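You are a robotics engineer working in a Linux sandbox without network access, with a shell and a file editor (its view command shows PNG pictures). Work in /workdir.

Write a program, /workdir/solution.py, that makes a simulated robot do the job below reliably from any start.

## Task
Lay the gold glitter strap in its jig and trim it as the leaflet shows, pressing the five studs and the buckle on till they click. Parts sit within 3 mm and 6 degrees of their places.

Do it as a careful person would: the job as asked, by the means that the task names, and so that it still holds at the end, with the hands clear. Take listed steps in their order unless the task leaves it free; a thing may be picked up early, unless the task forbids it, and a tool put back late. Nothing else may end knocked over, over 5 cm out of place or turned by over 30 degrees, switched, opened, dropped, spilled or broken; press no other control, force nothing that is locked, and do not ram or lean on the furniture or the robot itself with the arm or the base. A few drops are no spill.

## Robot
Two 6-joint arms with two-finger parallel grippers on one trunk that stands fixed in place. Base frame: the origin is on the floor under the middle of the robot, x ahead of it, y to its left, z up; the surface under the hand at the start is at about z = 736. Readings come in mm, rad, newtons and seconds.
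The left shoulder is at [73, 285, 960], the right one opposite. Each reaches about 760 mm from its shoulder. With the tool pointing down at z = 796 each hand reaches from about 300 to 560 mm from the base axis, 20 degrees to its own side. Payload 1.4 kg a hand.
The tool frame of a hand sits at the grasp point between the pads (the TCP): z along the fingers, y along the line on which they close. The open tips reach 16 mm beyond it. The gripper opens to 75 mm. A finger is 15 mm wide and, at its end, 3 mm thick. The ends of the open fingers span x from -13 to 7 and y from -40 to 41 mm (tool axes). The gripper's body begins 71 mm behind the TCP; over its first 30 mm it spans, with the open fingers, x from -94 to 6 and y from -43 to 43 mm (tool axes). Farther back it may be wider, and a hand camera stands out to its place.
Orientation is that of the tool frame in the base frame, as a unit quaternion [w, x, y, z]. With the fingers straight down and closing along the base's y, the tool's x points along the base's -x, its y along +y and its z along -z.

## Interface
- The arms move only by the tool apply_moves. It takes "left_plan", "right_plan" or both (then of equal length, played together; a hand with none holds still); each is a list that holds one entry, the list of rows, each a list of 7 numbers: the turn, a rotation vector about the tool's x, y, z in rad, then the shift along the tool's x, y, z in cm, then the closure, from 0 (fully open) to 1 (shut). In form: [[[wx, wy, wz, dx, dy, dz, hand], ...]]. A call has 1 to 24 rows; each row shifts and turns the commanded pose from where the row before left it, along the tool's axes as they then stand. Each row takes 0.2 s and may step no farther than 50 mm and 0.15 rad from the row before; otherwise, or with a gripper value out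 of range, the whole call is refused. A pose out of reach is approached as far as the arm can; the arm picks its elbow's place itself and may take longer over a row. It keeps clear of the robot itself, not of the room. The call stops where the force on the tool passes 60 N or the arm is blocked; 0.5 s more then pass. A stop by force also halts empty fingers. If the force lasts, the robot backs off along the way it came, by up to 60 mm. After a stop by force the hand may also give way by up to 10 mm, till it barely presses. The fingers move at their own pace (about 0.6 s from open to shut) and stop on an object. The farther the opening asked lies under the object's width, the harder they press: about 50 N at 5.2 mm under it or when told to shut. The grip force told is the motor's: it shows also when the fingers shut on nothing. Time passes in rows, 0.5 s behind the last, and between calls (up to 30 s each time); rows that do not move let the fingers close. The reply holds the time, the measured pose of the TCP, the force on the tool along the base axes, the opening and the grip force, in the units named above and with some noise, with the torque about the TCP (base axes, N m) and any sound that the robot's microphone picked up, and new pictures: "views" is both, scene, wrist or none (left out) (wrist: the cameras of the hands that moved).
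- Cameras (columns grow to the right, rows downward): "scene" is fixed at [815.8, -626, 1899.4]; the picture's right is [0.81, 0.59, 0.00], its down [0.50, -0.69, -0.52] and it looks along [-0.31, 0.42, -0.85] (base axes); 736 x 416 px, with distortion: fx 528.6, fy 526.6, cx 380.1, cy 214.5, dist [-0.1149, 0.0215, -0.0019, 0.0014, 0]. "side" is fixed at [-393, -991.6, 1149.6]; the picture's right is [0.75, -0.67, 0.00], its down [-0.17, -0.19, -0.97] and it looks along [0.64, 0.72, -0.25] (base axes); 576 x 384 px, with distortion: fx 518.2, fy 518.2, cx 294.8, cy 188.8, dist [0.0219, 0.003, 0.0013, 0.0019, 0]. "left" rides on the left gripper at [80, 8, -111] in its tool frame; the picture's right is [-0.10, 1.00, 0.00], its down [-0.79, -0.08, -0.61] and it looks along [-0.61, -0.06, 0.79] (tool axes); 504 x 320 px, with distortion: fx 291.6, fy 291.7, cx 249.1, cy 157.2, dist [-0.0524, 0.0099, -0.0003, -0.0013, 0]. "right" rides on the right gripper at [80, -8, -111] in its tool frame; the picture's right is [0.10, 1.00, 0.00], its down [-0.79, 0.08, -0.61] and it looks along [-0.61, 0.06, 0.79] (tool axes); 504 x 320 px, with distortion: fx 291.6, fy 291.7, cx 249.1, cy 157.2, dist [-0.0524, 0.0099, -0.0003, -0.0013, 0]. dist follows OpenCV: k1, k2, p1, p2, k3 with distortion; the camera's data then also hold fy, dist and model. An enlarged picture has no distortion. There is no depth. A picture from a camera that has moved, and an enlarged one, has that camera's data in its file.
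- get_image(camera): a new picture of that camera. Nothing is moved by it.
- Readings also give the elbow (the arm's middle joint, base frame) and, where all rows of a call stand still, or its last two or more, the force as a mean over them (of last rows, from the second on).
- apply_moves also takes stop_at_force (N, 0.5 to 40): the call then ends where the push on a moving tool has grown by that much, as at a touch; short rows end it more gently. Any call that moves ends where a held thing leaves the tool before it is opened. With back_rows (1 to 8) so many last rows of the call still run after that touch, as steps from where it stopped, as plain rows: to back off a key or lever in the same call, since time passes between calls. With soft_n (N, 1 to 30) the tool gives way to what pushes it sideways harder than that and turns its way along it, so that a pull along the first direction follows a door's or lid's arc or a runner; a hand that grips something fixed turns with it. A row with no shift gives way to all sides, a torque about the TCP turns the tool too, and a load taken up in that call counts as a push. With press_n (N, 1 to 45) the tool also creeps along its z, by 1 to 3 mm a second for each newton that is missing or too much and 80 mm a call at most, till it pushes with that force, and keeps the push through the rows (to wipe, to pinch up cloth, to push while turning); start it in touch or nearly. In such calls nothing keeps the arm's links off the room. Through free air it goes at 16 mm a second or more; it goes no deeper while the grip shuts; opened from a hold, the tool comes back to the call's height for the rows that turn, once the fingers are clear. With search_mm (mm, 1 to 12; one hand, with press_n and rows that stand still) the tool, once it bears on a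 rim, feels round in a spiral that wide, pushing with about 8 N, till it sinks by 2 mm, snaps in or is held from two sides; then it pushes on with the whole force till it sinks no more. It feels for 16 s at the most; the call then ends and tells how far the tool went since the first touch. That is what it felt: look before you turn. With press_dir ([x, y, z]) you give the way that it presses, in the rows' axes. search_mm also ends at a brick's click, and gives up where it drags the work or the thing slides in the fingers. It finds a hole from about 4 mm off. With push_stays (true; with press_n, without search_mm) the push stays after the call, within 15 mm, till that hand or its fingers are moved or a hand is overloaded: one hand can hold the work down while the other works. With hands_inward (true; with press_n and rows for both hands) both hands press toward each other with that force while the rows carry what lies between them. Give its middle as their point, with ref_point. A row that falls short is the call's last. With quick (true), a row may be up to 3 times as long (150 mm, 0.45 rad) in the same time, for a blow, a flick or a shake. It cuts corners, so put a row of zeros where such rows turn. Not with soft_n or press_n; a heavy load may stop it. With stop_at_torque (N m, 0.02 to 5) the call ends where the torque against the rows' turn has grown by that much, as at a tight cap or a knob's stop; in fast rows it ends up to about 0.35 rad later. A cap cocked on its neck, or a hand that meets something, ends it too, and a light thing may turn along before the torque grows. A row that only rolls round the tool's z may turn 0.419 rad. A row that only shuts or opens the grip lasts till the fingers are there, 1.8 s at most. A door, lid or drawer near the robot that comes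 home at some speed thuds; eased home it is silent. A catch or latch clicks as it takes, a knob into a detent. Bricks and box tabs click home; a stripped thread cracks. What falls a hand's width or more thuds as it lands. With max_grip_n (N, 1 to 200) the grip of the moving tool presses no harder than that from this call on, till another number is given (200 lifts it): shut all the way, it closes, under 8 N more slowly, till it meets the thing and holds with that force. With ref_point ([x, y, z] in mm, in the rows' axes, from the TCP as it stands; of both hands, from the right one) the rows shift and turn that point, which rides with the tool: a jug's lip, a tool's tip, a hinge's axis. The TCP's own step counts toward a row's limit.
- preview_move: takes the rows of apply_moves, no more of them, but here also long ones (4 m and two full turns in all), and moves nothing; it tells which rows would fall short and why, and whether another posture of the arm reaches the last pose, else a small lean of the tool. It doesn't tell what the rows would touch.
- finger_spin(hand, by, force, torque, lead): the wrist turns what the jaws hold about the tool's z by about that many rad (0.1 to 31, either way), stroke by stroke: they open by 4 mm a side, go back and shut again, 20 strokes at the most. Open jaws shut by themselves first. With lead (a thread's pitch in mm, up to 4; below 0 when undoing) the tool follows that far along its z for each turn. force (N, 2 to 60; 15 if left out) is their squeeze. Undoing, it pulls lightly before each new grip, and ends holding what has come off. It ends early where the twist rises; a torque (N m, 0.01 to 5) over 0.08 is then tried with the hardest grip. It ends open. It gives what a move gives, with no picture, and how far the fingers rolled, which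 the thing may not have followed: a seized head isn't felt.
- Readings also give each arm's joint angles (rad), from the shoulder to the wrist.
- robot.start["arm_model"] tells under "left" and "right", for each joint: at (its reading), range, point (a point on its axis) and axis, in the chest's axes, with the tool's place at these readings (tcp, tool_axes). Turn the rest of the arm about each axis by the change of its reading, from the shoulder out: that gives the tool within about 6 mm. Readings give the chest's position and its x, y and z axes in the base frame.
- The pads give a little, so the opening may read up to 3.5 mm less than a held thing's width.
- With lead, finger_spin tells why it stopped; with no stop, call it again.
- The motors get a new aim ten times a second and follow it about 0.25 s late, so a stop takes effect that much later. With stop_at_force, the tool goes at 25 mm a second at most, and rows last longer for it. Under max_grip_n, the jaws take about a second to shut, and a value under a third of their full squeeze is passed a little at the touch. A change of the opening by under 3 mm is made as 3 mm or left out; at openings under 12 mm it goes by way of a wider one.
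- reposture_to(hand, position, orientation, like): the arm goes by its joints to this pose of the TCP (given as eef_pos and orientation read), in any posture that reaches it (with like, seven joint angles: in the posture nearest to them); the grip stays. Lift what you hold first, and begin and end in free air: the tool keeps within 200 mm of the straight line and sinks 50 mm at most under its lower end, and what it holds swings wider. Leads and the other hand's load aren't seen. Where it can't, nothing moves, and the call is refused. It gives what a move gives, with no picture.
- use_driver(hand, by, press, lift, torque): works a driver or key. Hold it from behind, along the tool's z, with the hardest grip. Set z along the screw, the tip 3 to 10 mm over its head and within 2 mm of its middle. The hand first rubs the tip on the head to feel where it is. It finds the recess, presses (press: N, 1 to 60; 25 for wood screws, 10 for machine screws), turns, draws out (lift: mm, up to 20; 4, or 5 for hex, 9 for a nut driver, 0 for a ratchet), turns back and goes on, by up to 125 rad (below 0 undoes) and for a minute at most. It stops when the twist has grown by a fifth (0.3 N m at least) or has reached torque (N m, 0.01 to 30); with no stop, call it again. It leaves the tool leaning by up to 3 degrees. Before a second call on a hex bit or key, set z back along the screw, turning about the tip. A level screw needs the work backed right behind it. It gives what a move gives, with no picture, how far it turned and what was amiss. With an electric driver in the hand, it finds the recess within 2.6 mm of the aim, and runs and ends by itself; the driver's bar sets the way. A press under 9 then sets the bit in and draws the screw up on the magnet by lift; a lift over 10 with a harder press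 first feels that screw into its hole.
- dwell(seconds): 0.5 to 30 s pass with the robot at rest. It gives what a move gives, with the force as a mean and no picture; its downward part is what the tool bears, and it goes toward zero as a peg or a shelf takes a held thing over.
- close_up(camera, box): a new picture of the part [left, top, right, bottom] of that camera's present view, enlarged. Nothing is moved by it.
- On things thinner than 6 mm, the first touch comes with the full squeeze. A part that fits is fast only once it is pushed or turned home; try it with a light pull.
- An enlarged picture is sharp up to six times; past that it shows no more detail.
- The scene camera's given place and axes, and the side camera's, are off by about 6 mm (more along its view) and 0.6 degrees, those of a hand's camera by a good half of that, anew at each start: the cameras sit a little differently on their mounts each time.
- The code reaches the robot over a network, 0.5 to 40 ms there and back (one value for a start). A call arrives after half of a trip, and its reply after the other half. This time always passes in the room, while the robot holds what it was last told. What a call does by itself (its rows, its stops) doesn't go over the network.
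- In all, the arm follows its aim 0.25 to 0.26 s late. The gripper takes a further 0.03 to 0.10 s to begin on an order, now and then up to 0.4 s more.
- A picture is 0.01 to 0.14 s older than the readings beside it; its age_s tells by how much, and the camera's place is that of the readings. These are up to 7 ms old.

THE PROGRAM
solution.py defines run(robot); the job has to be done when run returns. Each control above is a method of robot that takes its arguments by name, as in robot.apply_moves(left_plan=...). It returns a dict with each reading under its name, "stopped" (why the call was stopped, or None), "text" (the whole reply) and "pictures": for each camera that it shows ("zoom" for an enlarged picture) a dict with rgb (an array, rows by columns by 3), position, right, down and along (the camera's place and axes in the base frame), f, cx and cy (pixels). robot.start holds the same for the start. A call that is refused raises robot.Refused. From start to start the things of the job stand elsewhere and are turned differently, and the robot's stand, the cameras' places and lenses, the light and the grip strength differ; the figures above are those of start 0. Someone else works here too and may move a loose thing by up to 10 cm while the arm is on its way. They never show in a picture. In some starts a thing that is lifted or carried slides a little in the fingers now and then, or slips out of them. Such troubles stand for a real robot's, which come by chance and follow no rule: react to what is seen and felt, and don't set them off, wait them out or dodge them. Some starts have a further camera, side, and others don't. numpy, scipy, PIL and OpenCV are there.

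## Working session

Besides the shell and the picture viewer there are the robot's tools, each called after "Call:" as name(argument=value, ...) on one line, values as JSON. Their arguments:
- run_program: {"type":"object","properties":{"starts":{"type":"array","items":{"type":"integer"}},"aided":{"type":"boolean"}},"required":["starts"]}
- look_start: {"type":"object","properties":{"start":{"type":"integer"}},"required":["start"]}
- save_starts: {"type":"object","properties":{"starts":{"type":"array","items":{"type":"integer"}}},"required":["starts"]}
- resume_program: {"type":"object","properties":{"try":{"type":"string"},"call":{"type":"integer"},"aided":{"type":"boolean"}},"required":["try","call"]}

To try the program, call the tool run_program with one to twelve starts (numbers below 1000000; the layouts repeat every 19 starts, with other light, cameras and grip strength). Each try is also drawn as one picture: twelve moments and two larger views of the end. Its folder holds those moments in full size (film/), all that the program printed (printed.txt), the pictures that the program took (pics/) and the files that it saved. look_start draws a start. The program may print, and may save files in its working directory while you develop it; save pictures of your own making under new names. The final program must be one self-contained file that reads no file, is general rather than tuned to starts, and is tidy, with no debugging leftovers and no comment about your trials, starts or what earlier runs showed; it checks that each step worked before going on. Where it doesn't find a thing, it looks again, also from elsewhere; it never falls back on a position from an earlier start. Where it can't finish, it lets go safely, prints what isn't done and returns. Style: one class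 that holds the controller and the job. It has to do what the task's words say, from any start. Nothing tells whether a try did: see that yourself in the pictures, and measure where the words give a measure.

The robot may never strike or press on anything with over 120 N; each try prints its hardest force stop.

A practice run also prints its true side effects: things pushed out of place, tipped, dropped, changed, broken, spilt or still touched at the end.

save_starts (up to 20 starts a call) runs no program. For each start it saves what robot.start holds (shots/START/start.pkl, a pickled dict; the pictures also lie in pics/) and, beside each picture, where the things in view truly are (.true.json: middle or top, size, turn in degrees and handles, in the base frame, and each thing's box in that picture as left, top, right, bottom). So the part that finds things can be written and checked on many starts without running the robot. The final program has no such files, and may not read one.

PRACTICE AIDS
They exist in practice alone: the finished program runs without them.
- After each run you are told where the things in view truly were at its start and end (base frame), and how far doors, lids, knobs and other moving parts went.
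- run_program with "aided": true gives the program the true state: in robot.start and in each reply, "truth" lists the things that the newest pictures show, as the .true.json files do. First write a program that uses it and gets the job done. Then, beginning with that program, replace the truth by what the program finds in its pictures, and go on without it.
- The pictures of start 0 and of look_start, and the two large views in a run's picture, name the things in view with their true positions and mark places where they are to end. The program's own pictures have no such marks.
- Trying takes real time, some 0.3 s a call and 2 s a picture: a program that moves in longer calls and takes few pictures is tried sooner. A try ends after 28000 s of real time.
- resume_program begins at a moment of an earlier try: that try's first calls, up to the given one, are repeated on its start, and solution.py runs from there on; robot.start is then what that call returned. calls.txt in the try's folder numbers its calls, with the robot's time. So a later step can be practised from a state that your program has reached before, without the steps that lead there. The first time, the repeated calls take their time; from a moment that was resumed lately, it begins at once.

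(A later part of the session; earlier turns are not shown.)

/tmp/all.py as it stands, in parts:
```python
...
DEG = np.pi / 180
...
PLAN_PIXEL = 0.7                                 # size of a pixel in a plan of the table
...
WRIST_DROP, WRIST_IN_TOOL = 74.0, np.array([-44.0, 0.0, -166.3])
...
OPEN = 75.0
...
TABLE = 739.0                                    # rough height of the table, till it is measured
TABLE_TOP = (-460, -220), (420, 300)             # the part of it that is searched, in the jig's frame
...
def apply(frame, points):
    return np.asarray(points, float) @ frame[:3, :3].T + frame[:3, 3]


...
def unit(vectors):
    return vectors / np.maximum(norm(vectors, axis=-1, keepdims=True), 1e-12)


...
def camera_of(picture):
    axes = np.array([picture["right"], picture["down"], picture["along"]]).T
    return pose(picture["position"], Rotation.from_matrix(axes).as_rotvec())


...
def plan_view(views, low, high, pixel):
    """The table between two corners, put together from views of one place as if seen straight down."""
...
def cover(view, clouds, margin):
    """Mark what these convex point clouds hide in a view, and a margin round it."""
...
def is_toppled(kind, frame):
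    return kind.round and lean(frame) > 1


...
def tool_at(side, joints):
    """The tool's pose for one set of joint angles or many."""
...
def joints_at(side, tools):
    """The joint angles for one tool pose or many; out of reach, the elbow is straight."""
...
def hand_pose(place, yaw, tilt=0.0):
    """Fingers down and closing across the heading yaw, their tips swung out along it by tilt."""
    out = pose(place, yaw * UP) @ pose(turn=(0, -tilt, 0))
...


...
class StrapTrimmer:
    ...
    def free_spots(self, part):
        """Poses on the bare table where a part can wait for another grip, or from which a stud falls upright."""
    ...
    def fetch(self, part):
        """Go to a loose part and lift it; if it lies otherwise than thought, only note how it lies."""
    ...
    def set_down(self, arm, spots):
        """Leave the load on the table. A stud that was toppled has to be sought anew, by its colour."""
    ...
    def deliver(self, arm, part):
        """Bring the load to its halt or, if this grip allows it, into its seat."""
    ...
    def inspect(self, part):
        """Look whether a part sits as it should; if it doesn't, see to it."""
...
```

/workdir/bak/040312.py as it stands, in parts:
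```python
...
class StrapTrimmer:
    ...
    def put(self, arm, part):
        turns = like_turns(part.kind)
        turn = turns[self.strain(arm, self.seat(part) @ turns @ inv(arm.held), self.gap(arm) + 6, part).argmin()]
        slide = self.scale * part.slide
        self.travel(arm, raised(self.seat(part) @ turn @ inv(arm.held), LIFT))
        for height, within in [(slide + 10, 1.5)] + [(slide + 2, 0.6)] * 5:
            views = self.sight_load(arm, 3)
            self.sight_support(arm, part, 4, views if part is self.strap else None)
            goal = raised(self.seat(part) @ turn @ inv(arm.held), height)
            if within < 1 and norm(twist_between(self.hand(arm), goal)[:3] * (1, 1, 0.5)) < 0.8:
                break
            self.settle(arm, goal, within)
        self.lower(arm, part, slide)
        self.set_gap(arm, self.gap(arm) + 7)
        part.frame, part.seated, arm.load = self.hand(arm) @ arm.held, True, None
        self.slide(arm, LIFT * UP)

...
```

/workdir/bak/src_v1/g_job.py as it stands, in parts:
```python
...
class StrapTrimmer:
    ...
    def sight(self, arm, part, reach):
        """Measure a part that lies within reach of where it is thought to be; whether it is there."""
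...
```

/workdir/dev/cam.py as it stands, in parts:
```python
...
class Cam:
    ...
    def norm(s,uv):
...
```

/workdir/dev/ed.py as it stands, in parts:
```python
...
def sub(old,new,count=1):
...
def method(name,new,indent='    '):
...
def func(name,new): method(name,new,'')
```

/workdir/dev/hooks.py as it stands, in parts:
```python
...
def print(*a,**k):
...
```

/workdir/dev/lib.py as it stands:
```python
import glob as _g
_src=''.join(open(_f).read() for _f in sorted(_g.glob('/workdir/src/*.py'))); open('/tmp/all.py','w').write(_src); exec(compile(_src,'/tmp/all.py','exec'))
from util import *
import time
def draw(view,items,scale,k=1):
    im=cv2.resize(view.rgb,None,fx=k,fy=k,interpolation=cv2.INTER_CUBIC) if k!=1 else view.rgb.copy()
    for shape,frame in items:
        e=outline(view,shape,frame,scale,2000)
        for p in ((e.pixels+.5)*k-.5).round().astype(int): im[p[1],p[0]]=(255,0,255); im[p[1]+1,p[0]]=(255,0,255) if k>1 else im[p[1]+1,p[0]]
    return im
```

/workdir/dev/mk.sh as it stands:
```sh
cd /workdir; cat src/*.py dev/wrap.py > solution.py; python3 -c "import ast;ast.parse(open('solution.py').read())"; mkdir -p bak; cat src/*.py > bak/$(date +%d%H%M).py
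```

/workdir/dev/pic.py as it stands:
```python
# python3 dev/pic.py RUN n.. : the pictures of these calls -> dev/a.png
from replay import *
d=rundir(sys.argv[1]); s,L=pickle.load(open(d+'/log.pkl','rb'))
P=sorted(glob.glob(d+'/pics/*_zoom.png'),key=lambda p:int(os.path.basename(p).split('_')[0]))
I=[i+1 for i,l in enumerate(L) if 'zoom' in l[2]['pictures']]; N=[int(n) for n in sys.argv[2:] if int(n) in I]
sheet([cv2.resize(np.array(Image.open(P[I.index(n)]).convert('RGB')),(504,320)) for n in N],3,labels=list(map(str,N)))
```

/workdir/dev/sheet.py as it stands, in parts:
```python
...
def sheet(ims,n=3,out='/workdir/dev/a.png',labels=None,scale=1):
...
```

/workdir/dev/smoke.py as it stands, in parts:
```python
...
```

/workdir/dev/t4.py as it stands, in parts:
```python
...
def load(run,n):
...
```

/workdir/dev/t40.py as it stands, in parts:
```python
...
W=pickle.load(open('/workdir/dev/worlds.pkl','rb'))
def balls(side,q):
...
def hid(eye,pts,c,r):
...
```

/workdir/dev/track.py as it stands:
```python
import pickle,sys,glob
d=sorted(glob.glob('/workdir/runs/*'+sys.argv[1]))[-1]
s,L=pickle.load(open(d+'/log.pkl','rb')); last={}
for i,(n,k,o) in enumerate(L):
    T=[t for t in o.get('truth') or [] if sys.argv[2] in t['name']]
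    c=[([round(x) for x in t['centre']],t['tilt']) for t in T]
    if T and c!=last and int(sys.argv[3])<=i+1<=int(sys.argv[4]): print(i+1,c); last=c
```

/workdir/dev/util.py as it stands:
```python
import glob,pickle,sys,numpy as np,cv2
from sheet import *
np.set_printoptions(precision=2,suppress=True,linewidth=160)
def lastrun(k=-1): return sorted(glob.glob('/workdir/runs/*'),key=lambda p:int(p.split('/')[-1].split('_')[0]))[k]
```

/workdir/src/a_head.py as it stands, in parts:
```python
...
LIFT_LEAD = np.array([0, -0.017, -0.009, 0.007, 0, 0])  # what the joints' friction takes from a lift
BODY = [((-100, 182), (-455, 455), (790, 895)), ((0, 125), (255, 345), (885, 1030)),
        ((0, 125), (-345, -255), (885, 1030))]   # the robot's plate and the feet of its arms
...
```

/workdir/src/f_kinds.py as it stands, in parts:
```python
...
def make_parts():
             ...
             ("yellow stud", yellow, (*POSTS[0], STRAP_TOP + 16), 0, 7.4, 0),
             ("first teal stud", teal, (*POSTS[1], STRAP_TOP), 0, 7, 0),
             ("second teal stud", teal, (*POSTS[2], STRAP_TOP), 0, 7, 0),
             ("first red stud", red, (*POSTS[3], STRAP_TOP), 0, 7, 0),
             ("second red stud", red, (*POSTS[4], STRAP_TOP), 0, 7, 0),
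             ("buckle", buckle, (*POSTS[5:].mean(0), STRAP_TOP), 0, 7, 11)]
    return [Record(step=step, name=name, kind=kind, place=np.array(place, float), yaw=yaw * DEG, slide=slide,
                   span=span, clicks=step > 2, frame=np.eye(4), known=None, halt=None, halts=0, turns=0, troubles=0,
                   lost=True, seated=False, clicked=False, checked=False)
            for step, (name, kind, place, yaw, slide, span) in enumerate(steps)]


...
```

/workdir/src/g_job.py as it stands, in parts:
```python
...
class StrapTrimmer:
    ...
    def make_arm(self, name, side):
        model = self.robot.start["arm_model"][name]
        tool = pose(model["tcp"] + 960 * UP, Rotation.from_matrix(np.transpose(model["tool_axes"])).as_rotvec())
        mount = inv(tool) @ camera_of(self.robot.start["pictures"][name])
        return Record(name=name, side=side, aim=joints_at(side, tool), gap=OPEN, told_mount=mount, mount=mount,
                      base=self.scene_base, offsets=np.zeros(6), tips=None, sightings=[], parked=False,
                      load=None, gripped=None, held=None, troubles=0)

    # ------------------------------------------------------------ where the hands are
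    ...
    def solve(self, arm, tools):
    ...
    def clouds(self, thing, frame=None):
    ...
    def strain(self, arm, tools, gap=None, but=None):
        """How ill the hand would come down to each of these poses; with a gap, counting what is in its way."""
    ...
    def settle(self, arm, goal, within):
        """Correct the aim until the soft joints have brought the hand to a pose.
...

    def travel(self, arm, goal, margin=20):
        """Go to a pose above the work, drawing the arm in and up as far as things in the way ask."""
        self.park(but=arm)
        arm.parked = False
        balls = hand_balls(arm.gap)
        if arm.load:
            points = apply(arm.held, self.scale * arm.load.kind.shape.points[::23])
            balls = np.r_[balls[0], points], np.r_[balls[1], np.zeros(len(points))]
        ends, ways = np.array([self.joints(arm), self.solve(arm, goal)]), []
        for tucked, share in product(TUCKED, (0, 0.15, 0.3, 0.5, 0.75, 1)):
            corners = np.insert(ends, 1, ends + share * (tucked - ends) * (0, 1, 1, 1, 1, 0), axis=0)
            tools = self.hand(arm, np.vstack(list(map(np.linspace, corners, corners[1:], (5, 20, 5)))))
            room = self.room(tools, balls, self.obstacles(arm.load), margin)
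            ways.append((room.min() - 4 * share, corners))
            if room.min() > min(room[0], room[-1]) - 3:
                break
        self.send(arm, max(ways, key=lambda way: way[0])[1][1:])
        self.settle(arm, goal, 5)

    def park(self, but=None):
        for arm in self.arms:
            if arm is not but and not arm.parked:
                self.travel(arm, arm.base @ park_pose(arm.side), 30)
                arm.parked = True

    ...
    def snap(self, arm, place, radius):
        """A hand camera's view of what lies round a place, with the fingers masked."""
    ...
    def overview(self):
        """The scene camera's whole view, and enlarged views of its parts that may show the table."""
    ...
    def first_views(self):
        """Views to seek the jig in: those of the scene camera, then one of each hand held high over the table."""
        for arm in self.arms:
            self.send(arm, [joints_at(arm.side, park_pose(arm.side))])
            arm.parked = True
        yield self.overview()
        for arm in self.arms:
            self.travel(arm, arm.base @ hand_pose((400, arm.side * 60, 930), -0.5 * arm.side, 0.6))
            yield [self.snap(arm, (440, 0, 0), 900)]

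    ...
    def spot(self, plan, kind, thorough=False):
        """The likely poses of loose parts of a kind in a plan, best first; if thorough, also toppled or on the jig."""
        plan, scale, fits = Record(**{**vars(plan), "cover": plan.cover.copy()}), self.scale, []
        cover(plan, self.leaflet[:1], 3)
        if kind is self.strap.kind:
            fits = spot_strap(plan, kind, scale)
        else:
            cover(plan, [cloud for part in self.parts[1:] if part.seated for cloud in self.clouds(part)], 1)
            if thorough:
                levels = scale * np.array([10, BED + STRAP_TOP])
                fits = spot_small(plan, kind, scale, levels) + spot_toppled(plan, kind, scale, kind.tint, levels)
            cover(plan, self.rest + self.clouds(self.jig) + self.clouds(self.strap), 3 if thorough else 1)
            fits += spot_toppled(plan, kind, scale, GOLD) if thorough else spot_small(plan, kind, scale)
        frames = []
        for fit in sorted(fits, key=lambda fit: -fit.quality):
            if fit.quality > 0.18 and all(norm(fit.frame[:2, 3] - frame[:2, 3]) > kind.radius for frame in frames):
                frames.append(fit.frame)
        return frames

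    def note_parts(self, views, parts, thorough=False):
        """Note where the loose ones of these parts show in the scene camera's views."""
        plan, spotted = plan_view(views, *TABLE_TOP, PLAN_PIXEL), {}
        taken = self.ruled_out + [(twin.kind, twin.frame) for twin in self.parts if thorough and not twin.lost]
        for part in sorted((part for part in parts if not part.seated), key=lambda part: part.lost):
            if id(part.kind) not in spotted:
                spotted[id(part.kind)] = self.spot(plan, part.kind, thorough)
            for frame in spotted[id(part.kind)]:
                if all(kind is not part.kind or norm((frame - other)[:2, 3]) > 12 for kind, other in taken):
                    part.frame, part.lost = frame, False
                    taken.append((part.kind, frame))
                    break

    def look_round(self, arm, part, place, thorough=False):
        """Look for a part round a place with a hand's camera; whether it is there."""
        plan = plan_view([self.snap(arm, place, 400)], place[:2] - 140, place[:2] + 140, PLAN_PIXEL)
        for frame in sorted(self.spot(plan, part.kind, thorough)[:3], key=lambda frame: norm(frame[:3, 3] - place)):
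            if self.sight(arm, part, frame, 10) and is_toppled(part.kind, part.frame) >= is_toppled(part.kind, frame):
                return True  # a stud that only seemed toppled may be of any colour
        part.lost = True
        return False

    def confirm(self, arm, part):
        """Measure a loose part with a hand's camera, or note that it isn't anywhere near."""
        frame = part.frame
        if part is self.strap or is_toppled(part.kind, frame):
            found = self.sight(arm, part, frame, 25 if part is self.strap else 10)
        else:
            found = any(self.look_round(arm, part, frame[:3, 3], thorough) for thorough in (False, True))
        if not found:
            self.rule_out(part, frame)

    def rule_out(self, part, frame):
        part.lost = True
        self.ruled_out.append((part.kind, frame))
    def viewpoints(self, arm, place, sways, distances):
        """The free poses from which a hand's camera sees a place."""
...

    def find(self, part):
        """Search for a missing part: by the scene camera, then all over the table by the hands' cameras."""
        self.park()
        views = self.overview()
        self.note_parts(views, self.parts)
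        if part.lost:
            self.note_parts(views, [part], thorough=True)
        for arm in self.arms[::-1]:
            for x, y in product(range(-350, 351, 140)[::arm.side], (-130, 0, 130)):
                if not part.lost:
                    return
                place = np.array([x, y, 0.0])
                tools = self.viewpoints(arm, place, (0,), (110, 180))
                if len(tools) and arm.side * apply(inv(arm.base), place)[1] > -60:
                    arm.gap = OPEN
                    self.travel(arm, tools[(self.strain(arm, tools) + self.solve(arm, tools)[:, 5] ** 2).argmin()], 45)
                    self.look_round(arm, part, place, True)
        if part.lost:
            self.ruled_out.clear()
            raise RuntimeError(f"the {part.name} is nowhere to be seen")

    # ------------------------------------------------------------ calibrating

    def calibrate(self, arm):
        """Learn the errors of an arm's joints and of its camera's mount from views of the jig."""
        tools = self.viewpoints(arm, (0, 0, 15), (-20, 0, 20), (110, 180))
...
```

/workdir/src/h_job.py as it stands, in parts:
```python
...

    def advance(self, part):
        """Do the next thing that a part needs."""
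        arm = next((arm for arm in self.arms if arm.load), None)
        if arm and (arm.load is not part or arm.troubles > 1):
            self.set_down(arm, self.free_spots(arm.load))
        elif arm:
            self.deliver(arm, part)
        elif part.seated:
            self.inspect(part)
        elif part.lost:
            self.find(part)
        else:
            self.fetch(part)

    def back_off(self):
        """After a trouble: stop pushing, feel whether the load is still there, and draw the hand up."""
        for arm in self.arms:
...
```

View /workdir/dev/a.png

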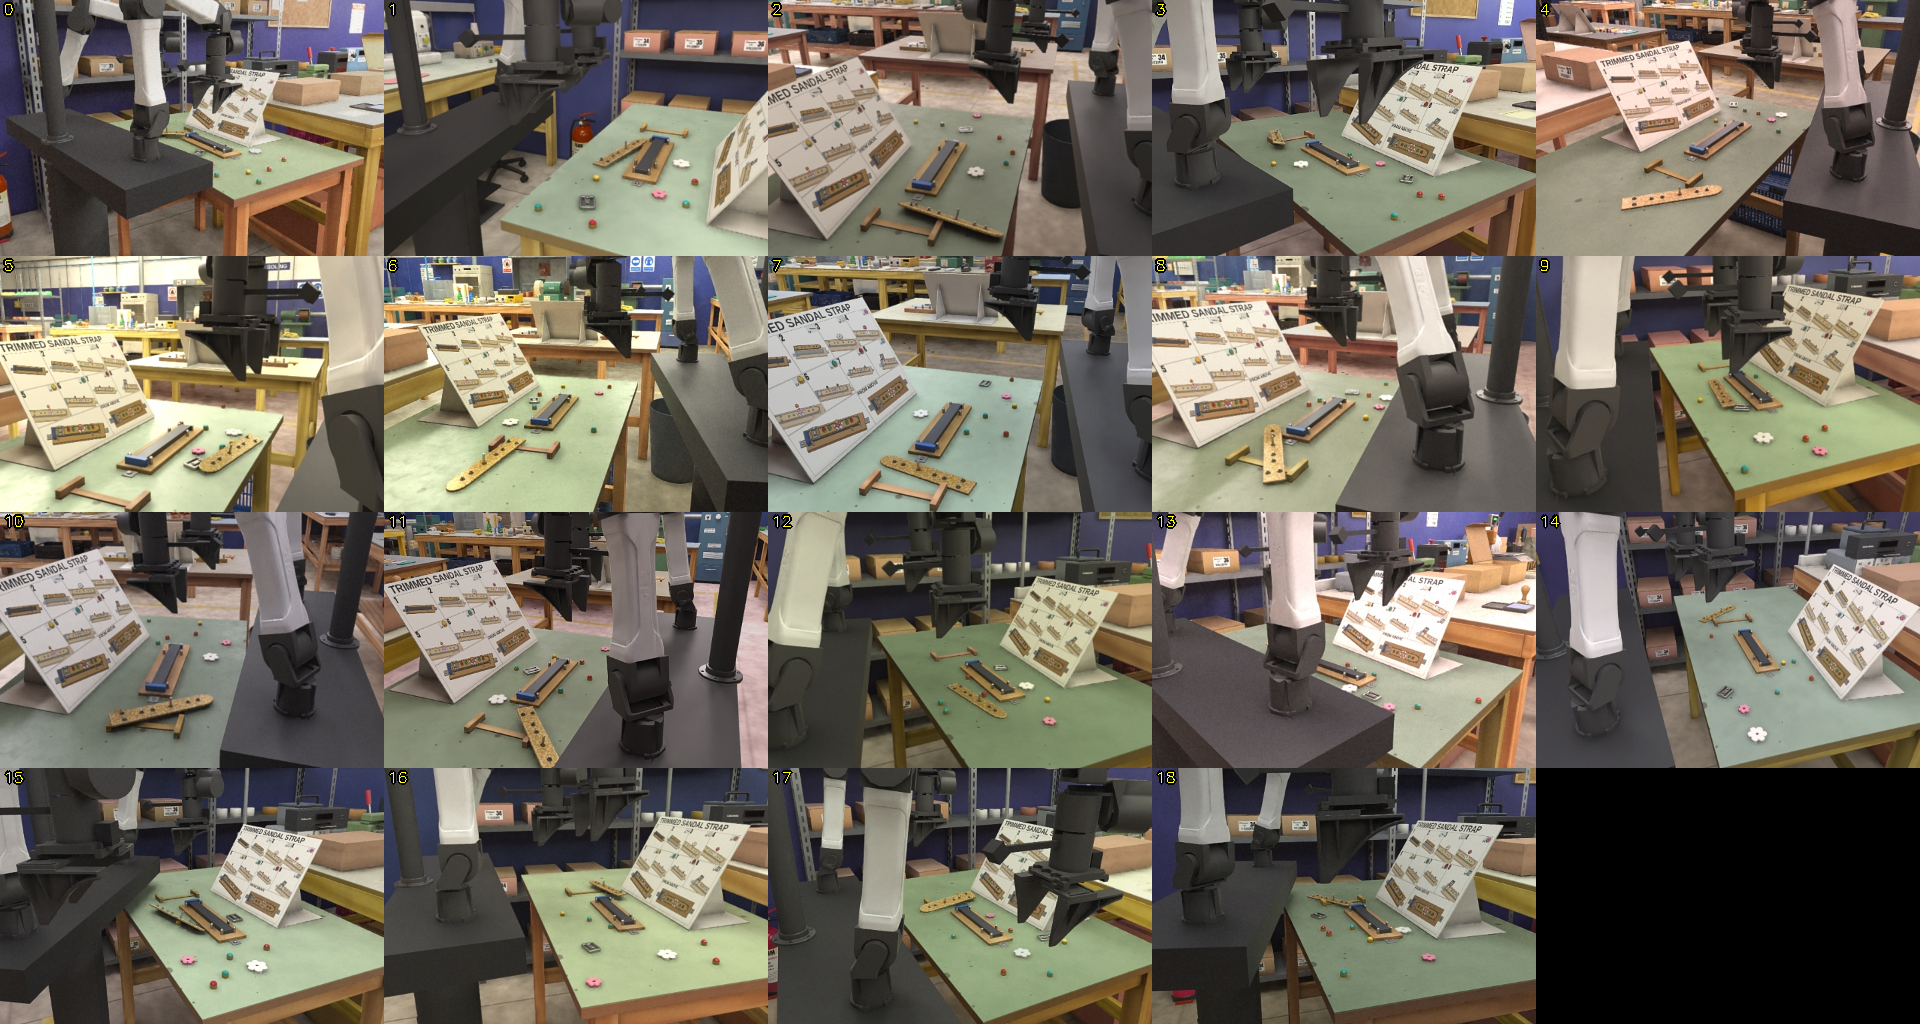

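```bash
cd /workdir; cat > dev/t41.py <<'EOF'
exec(open('/workdir/dev/t40.py').read().split('C=[')[0])
E=[((200,749,1426),1),((-8,-706,1327),8),((58,-820,1338),16),((-13,762,1328),9)]
rng=np.random.default_rng(0)
for i in range(40):
    l=rng.integers(19); c=apply(inv(W[l]['base']),(0,0,0)); az=rng.choice([-1,1])*rng.uniform(95,128)*DEG; el=rng.uniform(34,48)*DEG
    E.append((c+rng.uniform(930,1030)*np.array([np.cos(az)*np.cos(el),np.sin(az)*np.cos(el),np.sin(el)]),l))
P={l:apply(inv(W[l]['base']),list(product(range(-330,400,25),range(-170,170,25),[5]))) for l in range(19)}
R=[]
for sw,sh,el,pi in product((-.3,0,.3,.6,1,1.4,1.7),(-1,-.7,-.4,-.1,.2,.5),(.6,1,1.4,1.8,2.2),(0.6,1.3)):
    B={s:balls(s,np.array([s*sw,sh,el,pi,0,0])) for s in(1,-1)}; T=tool_at(1,np.array([sw,sh,el,pi,0,0]))
    if T[2,3]<930: continue
    o=[100*hid(np.array(e),P[l],*B[int(np.sign(e[1]))]).mean() for e,l in E]; R.append((np.mean(o),np.max(o),np.round(o[:4]),(sw,sh,el,pi),T[:3,3].round()))
R.sort(key=lambda r:r[0])
for r in R[:12]+[r for r in R if r[4][2]<1100][:8]+[r for r in R if r[3][0]==.6][:4]+[r for r in R if r[3][0]==1][:4]: print(round(r[0],1),round(r[1]),*r[2:])
EOF
OMP_NUM_THREADS=1 python3 dev/t41.py
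```

```text
0.0 1 [0. 1. 0. 0.] (-0.3, -1, 0.6, 0.6) [-190.  377. 1532.]
0.0 1 [0. 1. 0. 0.] (-0.3, -1, 0.6, 1.3) [ -71.  341. 1420.]
0.0 1 [0. 1. 0. 0.] (-0.3, -1, 1, 0.6) [ -26.  327. 1521.]
0.0 1 [0. 1. 0. 0.] (-0.3, -1, 1, 1.3) [  42.  306. 1370.]
0.0 1 [0. 1. 0. 0.] (0, -1, 0.6, 0.6) [-202.  300. 1532.]
0.0 1 [0. 1. 0. 0.] (0, -1, 0.6, 1.3) [ -77.  300. 1420.]
0.0 1 [0. 1. 0. 0.] (0, -1, 1, 0.6) [ -30.  300. 1521.]
0.0 1 [0. 1. 0. 0.] (0, -1, 1, 1.3) [  41.  300. 1370.]
0.0 1 [0. 1. 0. 0.] (0.3, -1, 0.6, 0.6) [-190.  223. 1532.]
0.0 1 [0. 1. 0. 0.] (0.3, -1, 0.6, 1.3) [ -71.  259. 1420.]
0.0 1 [0. 1. 0. 0.] (0.3, -1, 1, 0.6) [ -26.  273. 1521.]
0.0 1 [0. 1. 0. 0.] (0.3, -1, 1, 1.3) [  42.  294. 1370.]
4.8 72 [ 0. 24.  0.  3.] (1.7, -1, 2.2, 1.3) [  45.  412. 1028.]
5.2 96 [ 0. 40.  0.  9.] (1.7, 0.5, 1.4, 0.6) [ -5. 802. 950.]
5.2 96 [ 0. 40.  0.  9.] (1.7, 0.5, 1.4, 1.3) [ 16. 637. 932.]
5.4 76 [ 0. 27.  0.  1.] (1.7, -0.7, 2.2, 1.3) [ 43. 428. 998.]
5.9 94 [ 0. 37.  0.  1.] (1.7, -0.4, 2.2, 1.3) [ 43. 434. 964.]
6.1 99 [ 0. 46.  0. 12.] (1.7, 0.2, 1.8, 1.3) [ 29. 537. 941.]
6.2 99 [ 0. 46.  0. 13.] (1.7, 0.2, 1.8, 0.6) [  8. 703. 943.]
6.3 96 [ 0. 45.  0.  5.] (1.7, -0.4, 2.2, 0.6) [ 21. 597. 999.]
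0.1 1 [0. 1. 0. 0.] (0.6, -1, 0.6, 0.6) [-156.  152. 1532.]
0.1 1 [0. 1. 0. 0.] (0.6, -1, 0.6, 1.3) [ -53.  223. 1420.]
0.1 1 [0. 1. 0. 0.] (0.6, -1, 1, 0.6) [ -14.  249. 1521.]
0.1 1 [0. 1. 0. 0.] (0.6, -1, 1, 1.3) [  44.  289. 1370.]
0.3 7 [0. 0. 0. 0.] (1, -1, 0.6, 0.6) [ -82.   80. 1532.]
0.3 7 [0. 0. 0. 0.] (1, -1, 0.6, 1.3) [ -14.  185. 1420.]
0.3 7 [0. 0. 0. 0.] (1, -1, 1, 0.6) [  11.  224. 1521.]
0.3 7 [0. 0. 0. 0.] (1, -1, 1, 1.3) [  50.  284. 1370.]
```

```bash
cd /workdir; sed -i 's/product((-.3,0,.3,.6,1,1.4,1.7),(-1,-.7,-.4,-.1,.2,.5),(.6,1,1.4,1.8,2.2),(0.6,1.3))/product((0,.3,.6,1),(-.6,-.4,-.2),(.7,.9,1.1,1.3),(1.3,))/; s/^for r in R\[:12\].*: print/for r in R[:30]: print/' dev/t41.py; OMP_NUM_THREADS=1 python3 dev/t41.py; python3 - <<'EOF'
import sys; sys.path.insert(0,'/workdir/dev')
from util import *
ims=[]
for s in (2,6,14,32,37,13):
    st=pickle.load(open(f'/workdir/shots/{s}/start.pkl','rb')); ims.append(cv2.resize(st['pictures']['scene']['rgb'],(600,340)))
sheet(ims,3)
EOF
```

```text
0.4 11 [0. 1. 0. 0.] (0, -0.6, 0.7, 1.3) [ 140.  300. 1425.]
0.5 12 [0. 1. 0. 0.] (0.3, -0.6, 0.7, 1.3) [ 136.  324. 1425.]
0.6 15 [0. 1. 0. 0.] (0.6, -0.6, 0.7, 1.3) [ 126.  345. 1425.]
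0.7 20 [0. 0. 0. 0.] (1, -0.6, 0.7, 1.3) [ 103.  367. 1425.]
0.9 16 [0. 1. 0. 0.] (0.3, -0.6, 0.9, 1.3) [ 179.  337. 1379.]
1.2 31 [0. 1. 0. 0.] (0, -0.6, 0.9, 1.3) [ 185.  300. 1379.]
1.3 32 [0. 1. 0. 0.] (0.6, -0.6, 0.9, 1.3) [ 163.  371. 1379.]
2.0 26 [0. 1. 0. 0.] (0, -0.4, 0.7, 1.3) [ 231.  300. 1404.]
2.4 68 [0. 0. 0. 0.] (1, -0.6, 0.9, 1.3) [ 127.  405. 1379.]
2.5 72 [0. 1. 0. 0.] (0, -0.6, 1.1, 1.3) [ 220.  300. 1324.]
3.0 71 [0. 1. 0. 0.] (0.3, -0.6, 1.1, 1.3) [ 213.  347. 1324.]
3.1 48 [0. 5. 0. 0.] (0, -0.2, 0.7, 1.3) [ 316.  300. 1365.]
3.5 69 [0. 1. 0. 0.] (0, -0.4, 0.9, 1.3) [ 266.  300. 1349.]
3.5 82 [0. 1. 0. 0.] (0.3, -0.4, 0.7, 1.3) [ 224.  351. 1404.]
4.1 100 [0. 0. 0. 0.] (1, -0.4, 0.7, 1.3) [ 152.  444. 1404.]
4.1 100 [0. 1. 0. 0.] (0.6, -0.4, 0.7, 1.3) [ 201.  397. 1404.]
4.2 93 [0. 1. 0. 0.] (0, -0.6, 1.3, 1.3) [ 243.  300. 1264.]
4.3 73 [0. 5. 0. 0.] (0, -0.2, 0.9, 1.3) [ 340.  300. 1305.]
4.3 76 [0. 1. 0. 0.] (0.6, -0.6, 1.1, 1.3) [ 192.  390. 1324.]
4.6 85 [0. 1. 0. 0.] (0, -0.4, 1.1, 1.3) [ 289.  300. 1289.]
4.6 100 [0. 1. 0. 0.] (0.3, -0.4, 0.9, 1.3) [ 257.  361. 1349.]
4.8 91 [0. 5. 0. 0.] (0.3, -0.2, 0.7, 1.3) [ 305.  376. 1365.]
4.9 100 [0. 1. 0. 0.] (0.6, -0.4, 0.9, 1.3) [ 230.  416. 1349.]
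5.3 100 [0. 0. 0. 0.] (1, -0.6, 1.1, 1.3) [ 146.  434. 1324.]
5.4 93 [0. 1. 0. 0.] (0.3, -0.6, 1.3, 1.3) [ 235.  354. 1264.]
5.4 100 [0. 5. 0. 0.] (0.6, -0.2, 0.7, 1.3) [ 272.  445. 1365.]
5.6 100 [0. 1. 0. 0.] (0.3, -0.4, 1.1, 1.3) [ 279.  368. 1289.]
6.1 96 [0. 1. 0. 0.] (0, -0.4, 1.3, 1.3) [ 300.  300. 1225.]
6.2 84 [0. 5. 0. 0.] (0, -0.2, 1.1, 1.3) [ 351.  300. 1241.]
6.5 100 [0. 5. 0. 0.] (0.3, -0.2, 0.9, 1.3) [ 327.  383. 1305.]
```

View /workdir/dev/a.png

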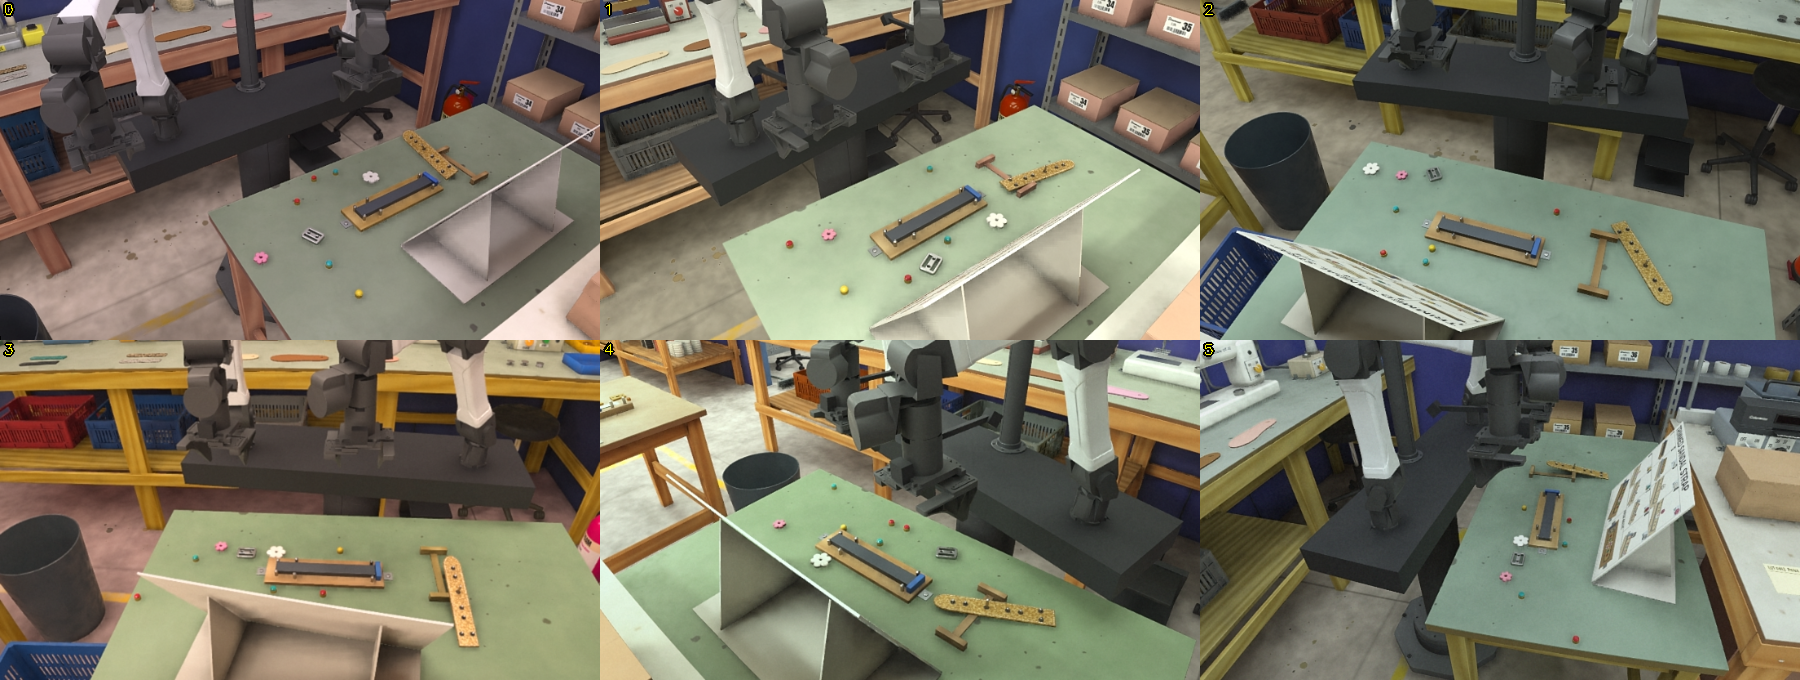

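```bash
cd /workdir/dev; export OMP_NUM_THREADS=1; python3 - <<'EOF'
from ed import *
func("park_pose",'''
def park_pose(side, eye):
    """Where a hand waits: out to its side or, if it would hide the table from the eye there, high up."""
    aside = hand_pose((200, side * 540, 980), side)
    in_view = unit(apply(aside, WRIST_IN_TOOL) - eye) @ unit((430, 0, TABLE) - eye) > np.cos(30 * DEG)
    return tool_at(side, np.array([0, -0.2, 0.65, 1.1, 0, 0])) if in_view else aside
''')
sub("""        mount = inv(tool) @ camera_of(self.robot.start["pictures"][name])
        return Record(name=name, side=side, aim=joints_at(side, tool), gap=OPEN, told_mount=mount, mount=mount,
                      base=self.scene_base, offsets=np.zeros(6), tips=None, sightings=[], parked=False,
""","""        mount = inv(tool) @ camera_of(self.robot.start["pictures"][name])
        home = park_pose(side, np.array(self.robot.start["pictures"]["scene"]["position"]))
        return Record(name=name, side=side, aim=joints_at(side, tool), gap=OPEN, told_mount=mount, mount=mount,
                      base=self.scene_base, offsets=np.zeros(6), tips=None, sightings=[], home=home, parked=False,
""")
sub("self.travel(arm, arm.base @ park_pose(arm.side), 30)","self.travel(arm, arm.base @ arm.home, 30, within=60)")
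sub("joints_at(arm.side, park_pose(arm.side))","joints_at(arm.side, arm.home)")
sub("def travel(self, arm, goal, margin=20):","def travel(self, arm, goal, margin=20, within=5):")
sub("        self.settle(arm, goal, 5)\n","        self.settle(arm, goal, within)\n")
sub("BODY = [((-100, 182)","BODY = [((-100, 190)")
# search
sub("""            cover(plan, [cloud for part in self.parts[1:] if part.seated for cloud in self.clouds(part)], 1)
""","""            margin, known = (3, self.parts) if thorough else (1, [part for part in self.parts if part.seated])
            cover(plan, [cloud for part in known if part is not self.strap for cloud in self.clouds(part)], margin)
""")
sub("self.clouds(self.strap), 3 if thorough else 1)","self.clouds(self.strap), margin)")
sub("""        plan, spotted = plan_view(views, *TABLE_TOP, PLAN_PIXEL), {}
        taken = self.ruled_out + [(twin.kind, twin.frame) for twin in self.parts if thorough and not twin.lost]
""","""        plan, spotted, taken = plan_view(views, *TABLE_TOP, PLAN_PIXEL), {}, list(self.ruled_out)
""")
method("look_round",'''
    def recognise(self, arm, part, frame):
        """Whether a part lies as it was spotted. A stud that only seemed toppled may be of any colour."""
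        return self.sight(arm, part, frame, 10) and is_toppled(part.kind, part.frame) >= is_toppled(part.kind, frame)

    def look_round(self, arm, part, place, thorough=False):
        """Look for a part round a place with a hand's camera; whether it is there."""
        plan = plan_view([self.snap(arm, place, 400)], place[:2] - 140, place[:2] + 140, PLAN_PIXEL)
        frames = sorted(self.spot(plan, part.kind, thorough)[:3], key=lambda frame: norm(frame[:3, 3] - place))
        part.lost = not any(self.recognise(arm, part, frame) for frame in frames)
        return not part.lost
''')
method("confirm",'''
    def confirm(self, arm, part):
        """Measure a loose part with a hand's camera, or note that it isn't anywhere near."""
        frame = part.frame
        if part is self.strap:
            found = self.sight(arm, part, frame, 25)
        else:
            found = (is_toppled(part.kind, frame) and self.recognise(arm, part, frame)
                     or any(self.look_round(arm, part, frame[:3, 3], thorough) for thorough in (False, True)))
        if not found:
            self.rule_out(part, frame)
''')
method("find",'''
    def find(self, part):
        """Search for a missing part: by the scene camera, then all over the table by the hands' cameras."""
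        part.sought = True
        self.park()
        views = self.overview()
        self.note_parts(views, self.parts)
        if part.lost and sum(kind is part.kind for kind, _ in self.ruled_out) < 4:
            self.note_parts(views, [part], thorough=True)
        for arm in self.arms[::-1]:
            for x, y in product(range(-350, 351, 140)[::arm.side], (-130, 0, 130)):
                if not part.lost:
                    return
                place = np.array([x, y, 0.0])
                tools = self.viewpoints(arm, place, (0,), (110, 180))
                if len(tools) and arm.side * apply(inv(arm.base), place)[1] > -60:
                    arm.gap = OPEN
                    self.travel(arm, tools[(self.strain(arm, tools) + self.solve(arm, tools)[:, 5] ** 2).argmin()], 45)
                    for other in self.parts:
                        if other.lost:
                            self.look_round(arm, other, place, thorough=True)
        if part.lost:
            self.ruled_out.clear()
            raise RuntimeError(f"the {part.name} is nowhere to be seen")
''')
sub("lost=True, seated=False, clicked=False, checked=False)","lost=True, sought=False, seated=False, clicked=False, checked=False)")
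method("advance",'''
    def advance(self, part):
        """Do the next thing that a part needs. Once the strap is off the table, all that is missing is sought."""
        arm = next((arm for arm in self.arms if arm.load), None)
        missing = [other for other in self.parts if other.lost and (other is part or part.step and not other.sought)]
        if arm and (arm.load is not part or arm.troubles > 1):
            self.set_down(arm, self.free_spots(arm.load))
        elif arm:
            self.deliver(arm, part)
        elif part.seated:
            self.inspect(part)
        elif missing:
            self.find(missing[0])
        else:
            self.fetch(part)
''')
EOF
sed -n '/def spot(/,/return frames/p' ../src/g_job.py; cat > t42.py <<'EOF'
exec(open('/workdir/dev/t40.py').read().split('C=[')[0])
E=[]
for s in range(51):
    f=f'/workdir/shots/{s}/start.pkl'
    st=pickle.load(open(f,'rb')) if os.path.exists(f) else pickle.load(open(f'/workdir/runs/042_start{s}/log.pkl','rb'))[0]
    E.append((np.array(st['pictures']['scene']['position']),s%19,s))
rng=np.random.default_rng(0)
for i in range(300):
    l=rng.integers(19); c=apply(inv(W[l]['base']),(0,0,0)); az=rng.choice([-1,1])*rng.uniform(70,128)*DEG; el=rng.uniform(34,75)*DEG
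    E.append((c+rng.uniform(930,1080)*np.array([np.cos(az)*np.cos(el),np.sin(az)*np.cos(el),np.sin(el)]),l,-1))
P={l:apply(inv(W[l]['base']),list(product(range(-330,400,25),range(-170,170,25),[5]))) for l in range(19)}
O=[]
for e,l,s in E:
    for side in(1,-1):
        a=hand_pose((200, side * 540, 980), side); ang=np.arccos(unit(apply(a, WRIST_IN_TOOL) - e) @ unit((430, 0, TABLE) - e))/DEG
        o=[round(100*hid(e,P[l],*balls(side,q)).mean()) for q in(joints_at(side,a),np.array([0, -0.2, 0.65, 1.1, 0, 0]))]
        O.append((ang,*o,s))
O=np.array(O)
for a in range(0,44,4):
    m=(O[:,0]>=a)&(O[:,0]<a+4)
    if m.any(): print(a,m.sum(),O[m,1:3].mean(0).round(),O[m,1:3].max(0),O[m&(O[:,3]>=0)][:,1:].astype(int).tolist())
EOF
python3 t42.py
```

```text
    def spot(self, plan, kind, thorough=False):
        """The likely poses of loose parts of a kind in a plan, best first; if thorough, also toppled or on the jig."""
        plan, scale, fits = Record(**{**vars(plan), "cover": plan.cover.copy()}), self.scale, []
        cover(plan, self.leaflet[:1], 3)
        if kind is self.strap.kind:
            fits = spot_strap(plan, kind, scale)
        else:
            margin, known = (3, self.parts) if thorough else (1, [part for part in self.parts if part.seated])
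            cover(plan, [cloud for part in known if part is not self.strap for cloud in self.clouds(part)], margin)
            if thorough:
                levels = scale * np.array([10, BED + STRAP_TOP])
                fits = spot_small(plan, kind, scale, levels) + spot_toppled(plan, kind, scale, kind.tint, levels)
            cover(plan, self.rest + self.clouds(self.jig) + self.clouds(self.strap), margin)
            fits += spot_toppled(plan, kind, scale, GOLD) if thorough else spot_small(plan, kind, scale)
        frames = []
        for fit in sorted(fits, key=lambda fit: -fit.quality):
            if fit.quality > 0.18 and all(norm(fit.frame[:2, 3] - frame[:2, 3]) > kind.radius for frame in frames):
                frames.append(fit.frame)
        return frames
4 1 [82.  0.] [82.  0.] []
8 3 [65.  0.] [100.   0.] [[85, 0, 35]]
12 4 [65.  0.] [96.  0.] []
16 12 [37.  0.] [99.  0.] [[29, 0, 1], [67, 0, 47]]
20 9 [22.  1.] [77.  5.] [[49, 5, 8]]
24 22 [14.  1.] [96. 13.] [[0, 0, 38], [0, 0, 38]]
28 63 [4. 0.] [76.  0.] [[0, 0, 0], [0, 0, 0], [0, 0, 2], [0, 0, 6], [0, 0, 13], [0, 0, 21], [0, 0, 35]]
32 90 [4. 1.] [82. 28.] [[0, 0, 1], [0, 0, 8], [0, 0, 25], [0, 0, 33], [0, 0, 37], [0, 0, 47]]
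36 124 [0. 1.] [20. 46.] [[0, 0, 4], [0, 0, 5], [0, 0, 13], [0, 0, 14], [0, 0, 15], [0, 0, 18], [0, 0, 19], [0, 0, 42]]
40 185 [0. 3.] [50. 83.] [[0, 0, 3], [0, 15, 3], [0, 0, 4], [0, 0, 7], [0, 0, 9], [0, 0, 10], [0, 0, 11], [0, 0, 11], [0, 0, 12], [0, 0, 14], [0, 2, 15], [0, 0, 16], [0, 7, 16], [0, 0, 17], [0, 13, 17], [0, 9, 18], [0, 0, 20], [0, 0, 21], [0, 0, 22], [0, 0, 22], [0, 0, 23], [0, 0, 23], [0, 0, 24], [0, 0, 26], [0, 0, 26], [0, 0, 28], [0, 0, 29], [0, 32, 29], [0, 0, 31], [0, 0, 32], [0, 0, 34], [0, 0, 36], [0, 0, 36], [0, 0, 39], [0, 0, 40], [0, 0, 41], [0, 0, 41], [0, 0, 42], [0, 0, 43], [0, 29, 43], [0, 0, 44], [0, 0, 45], [0, 0, 46], [0, 0, 48], [0, 17, 48], [0, 0, 49], [0, 0, 50]]
```

```bash
cd /workdir; sed -i 's/> np.cos(30 \* DEG)/> np.cos(28 * DEG)/' src/e_arm.py; sh dev/mk.sh; cd dev; OMP_NUM_THREADS=1 timeout 300 python3 smoke.py 042_start45 330 | tail -3
```

```text
diverged at 100
diverged at 101
101 [0l BACK BACK
```

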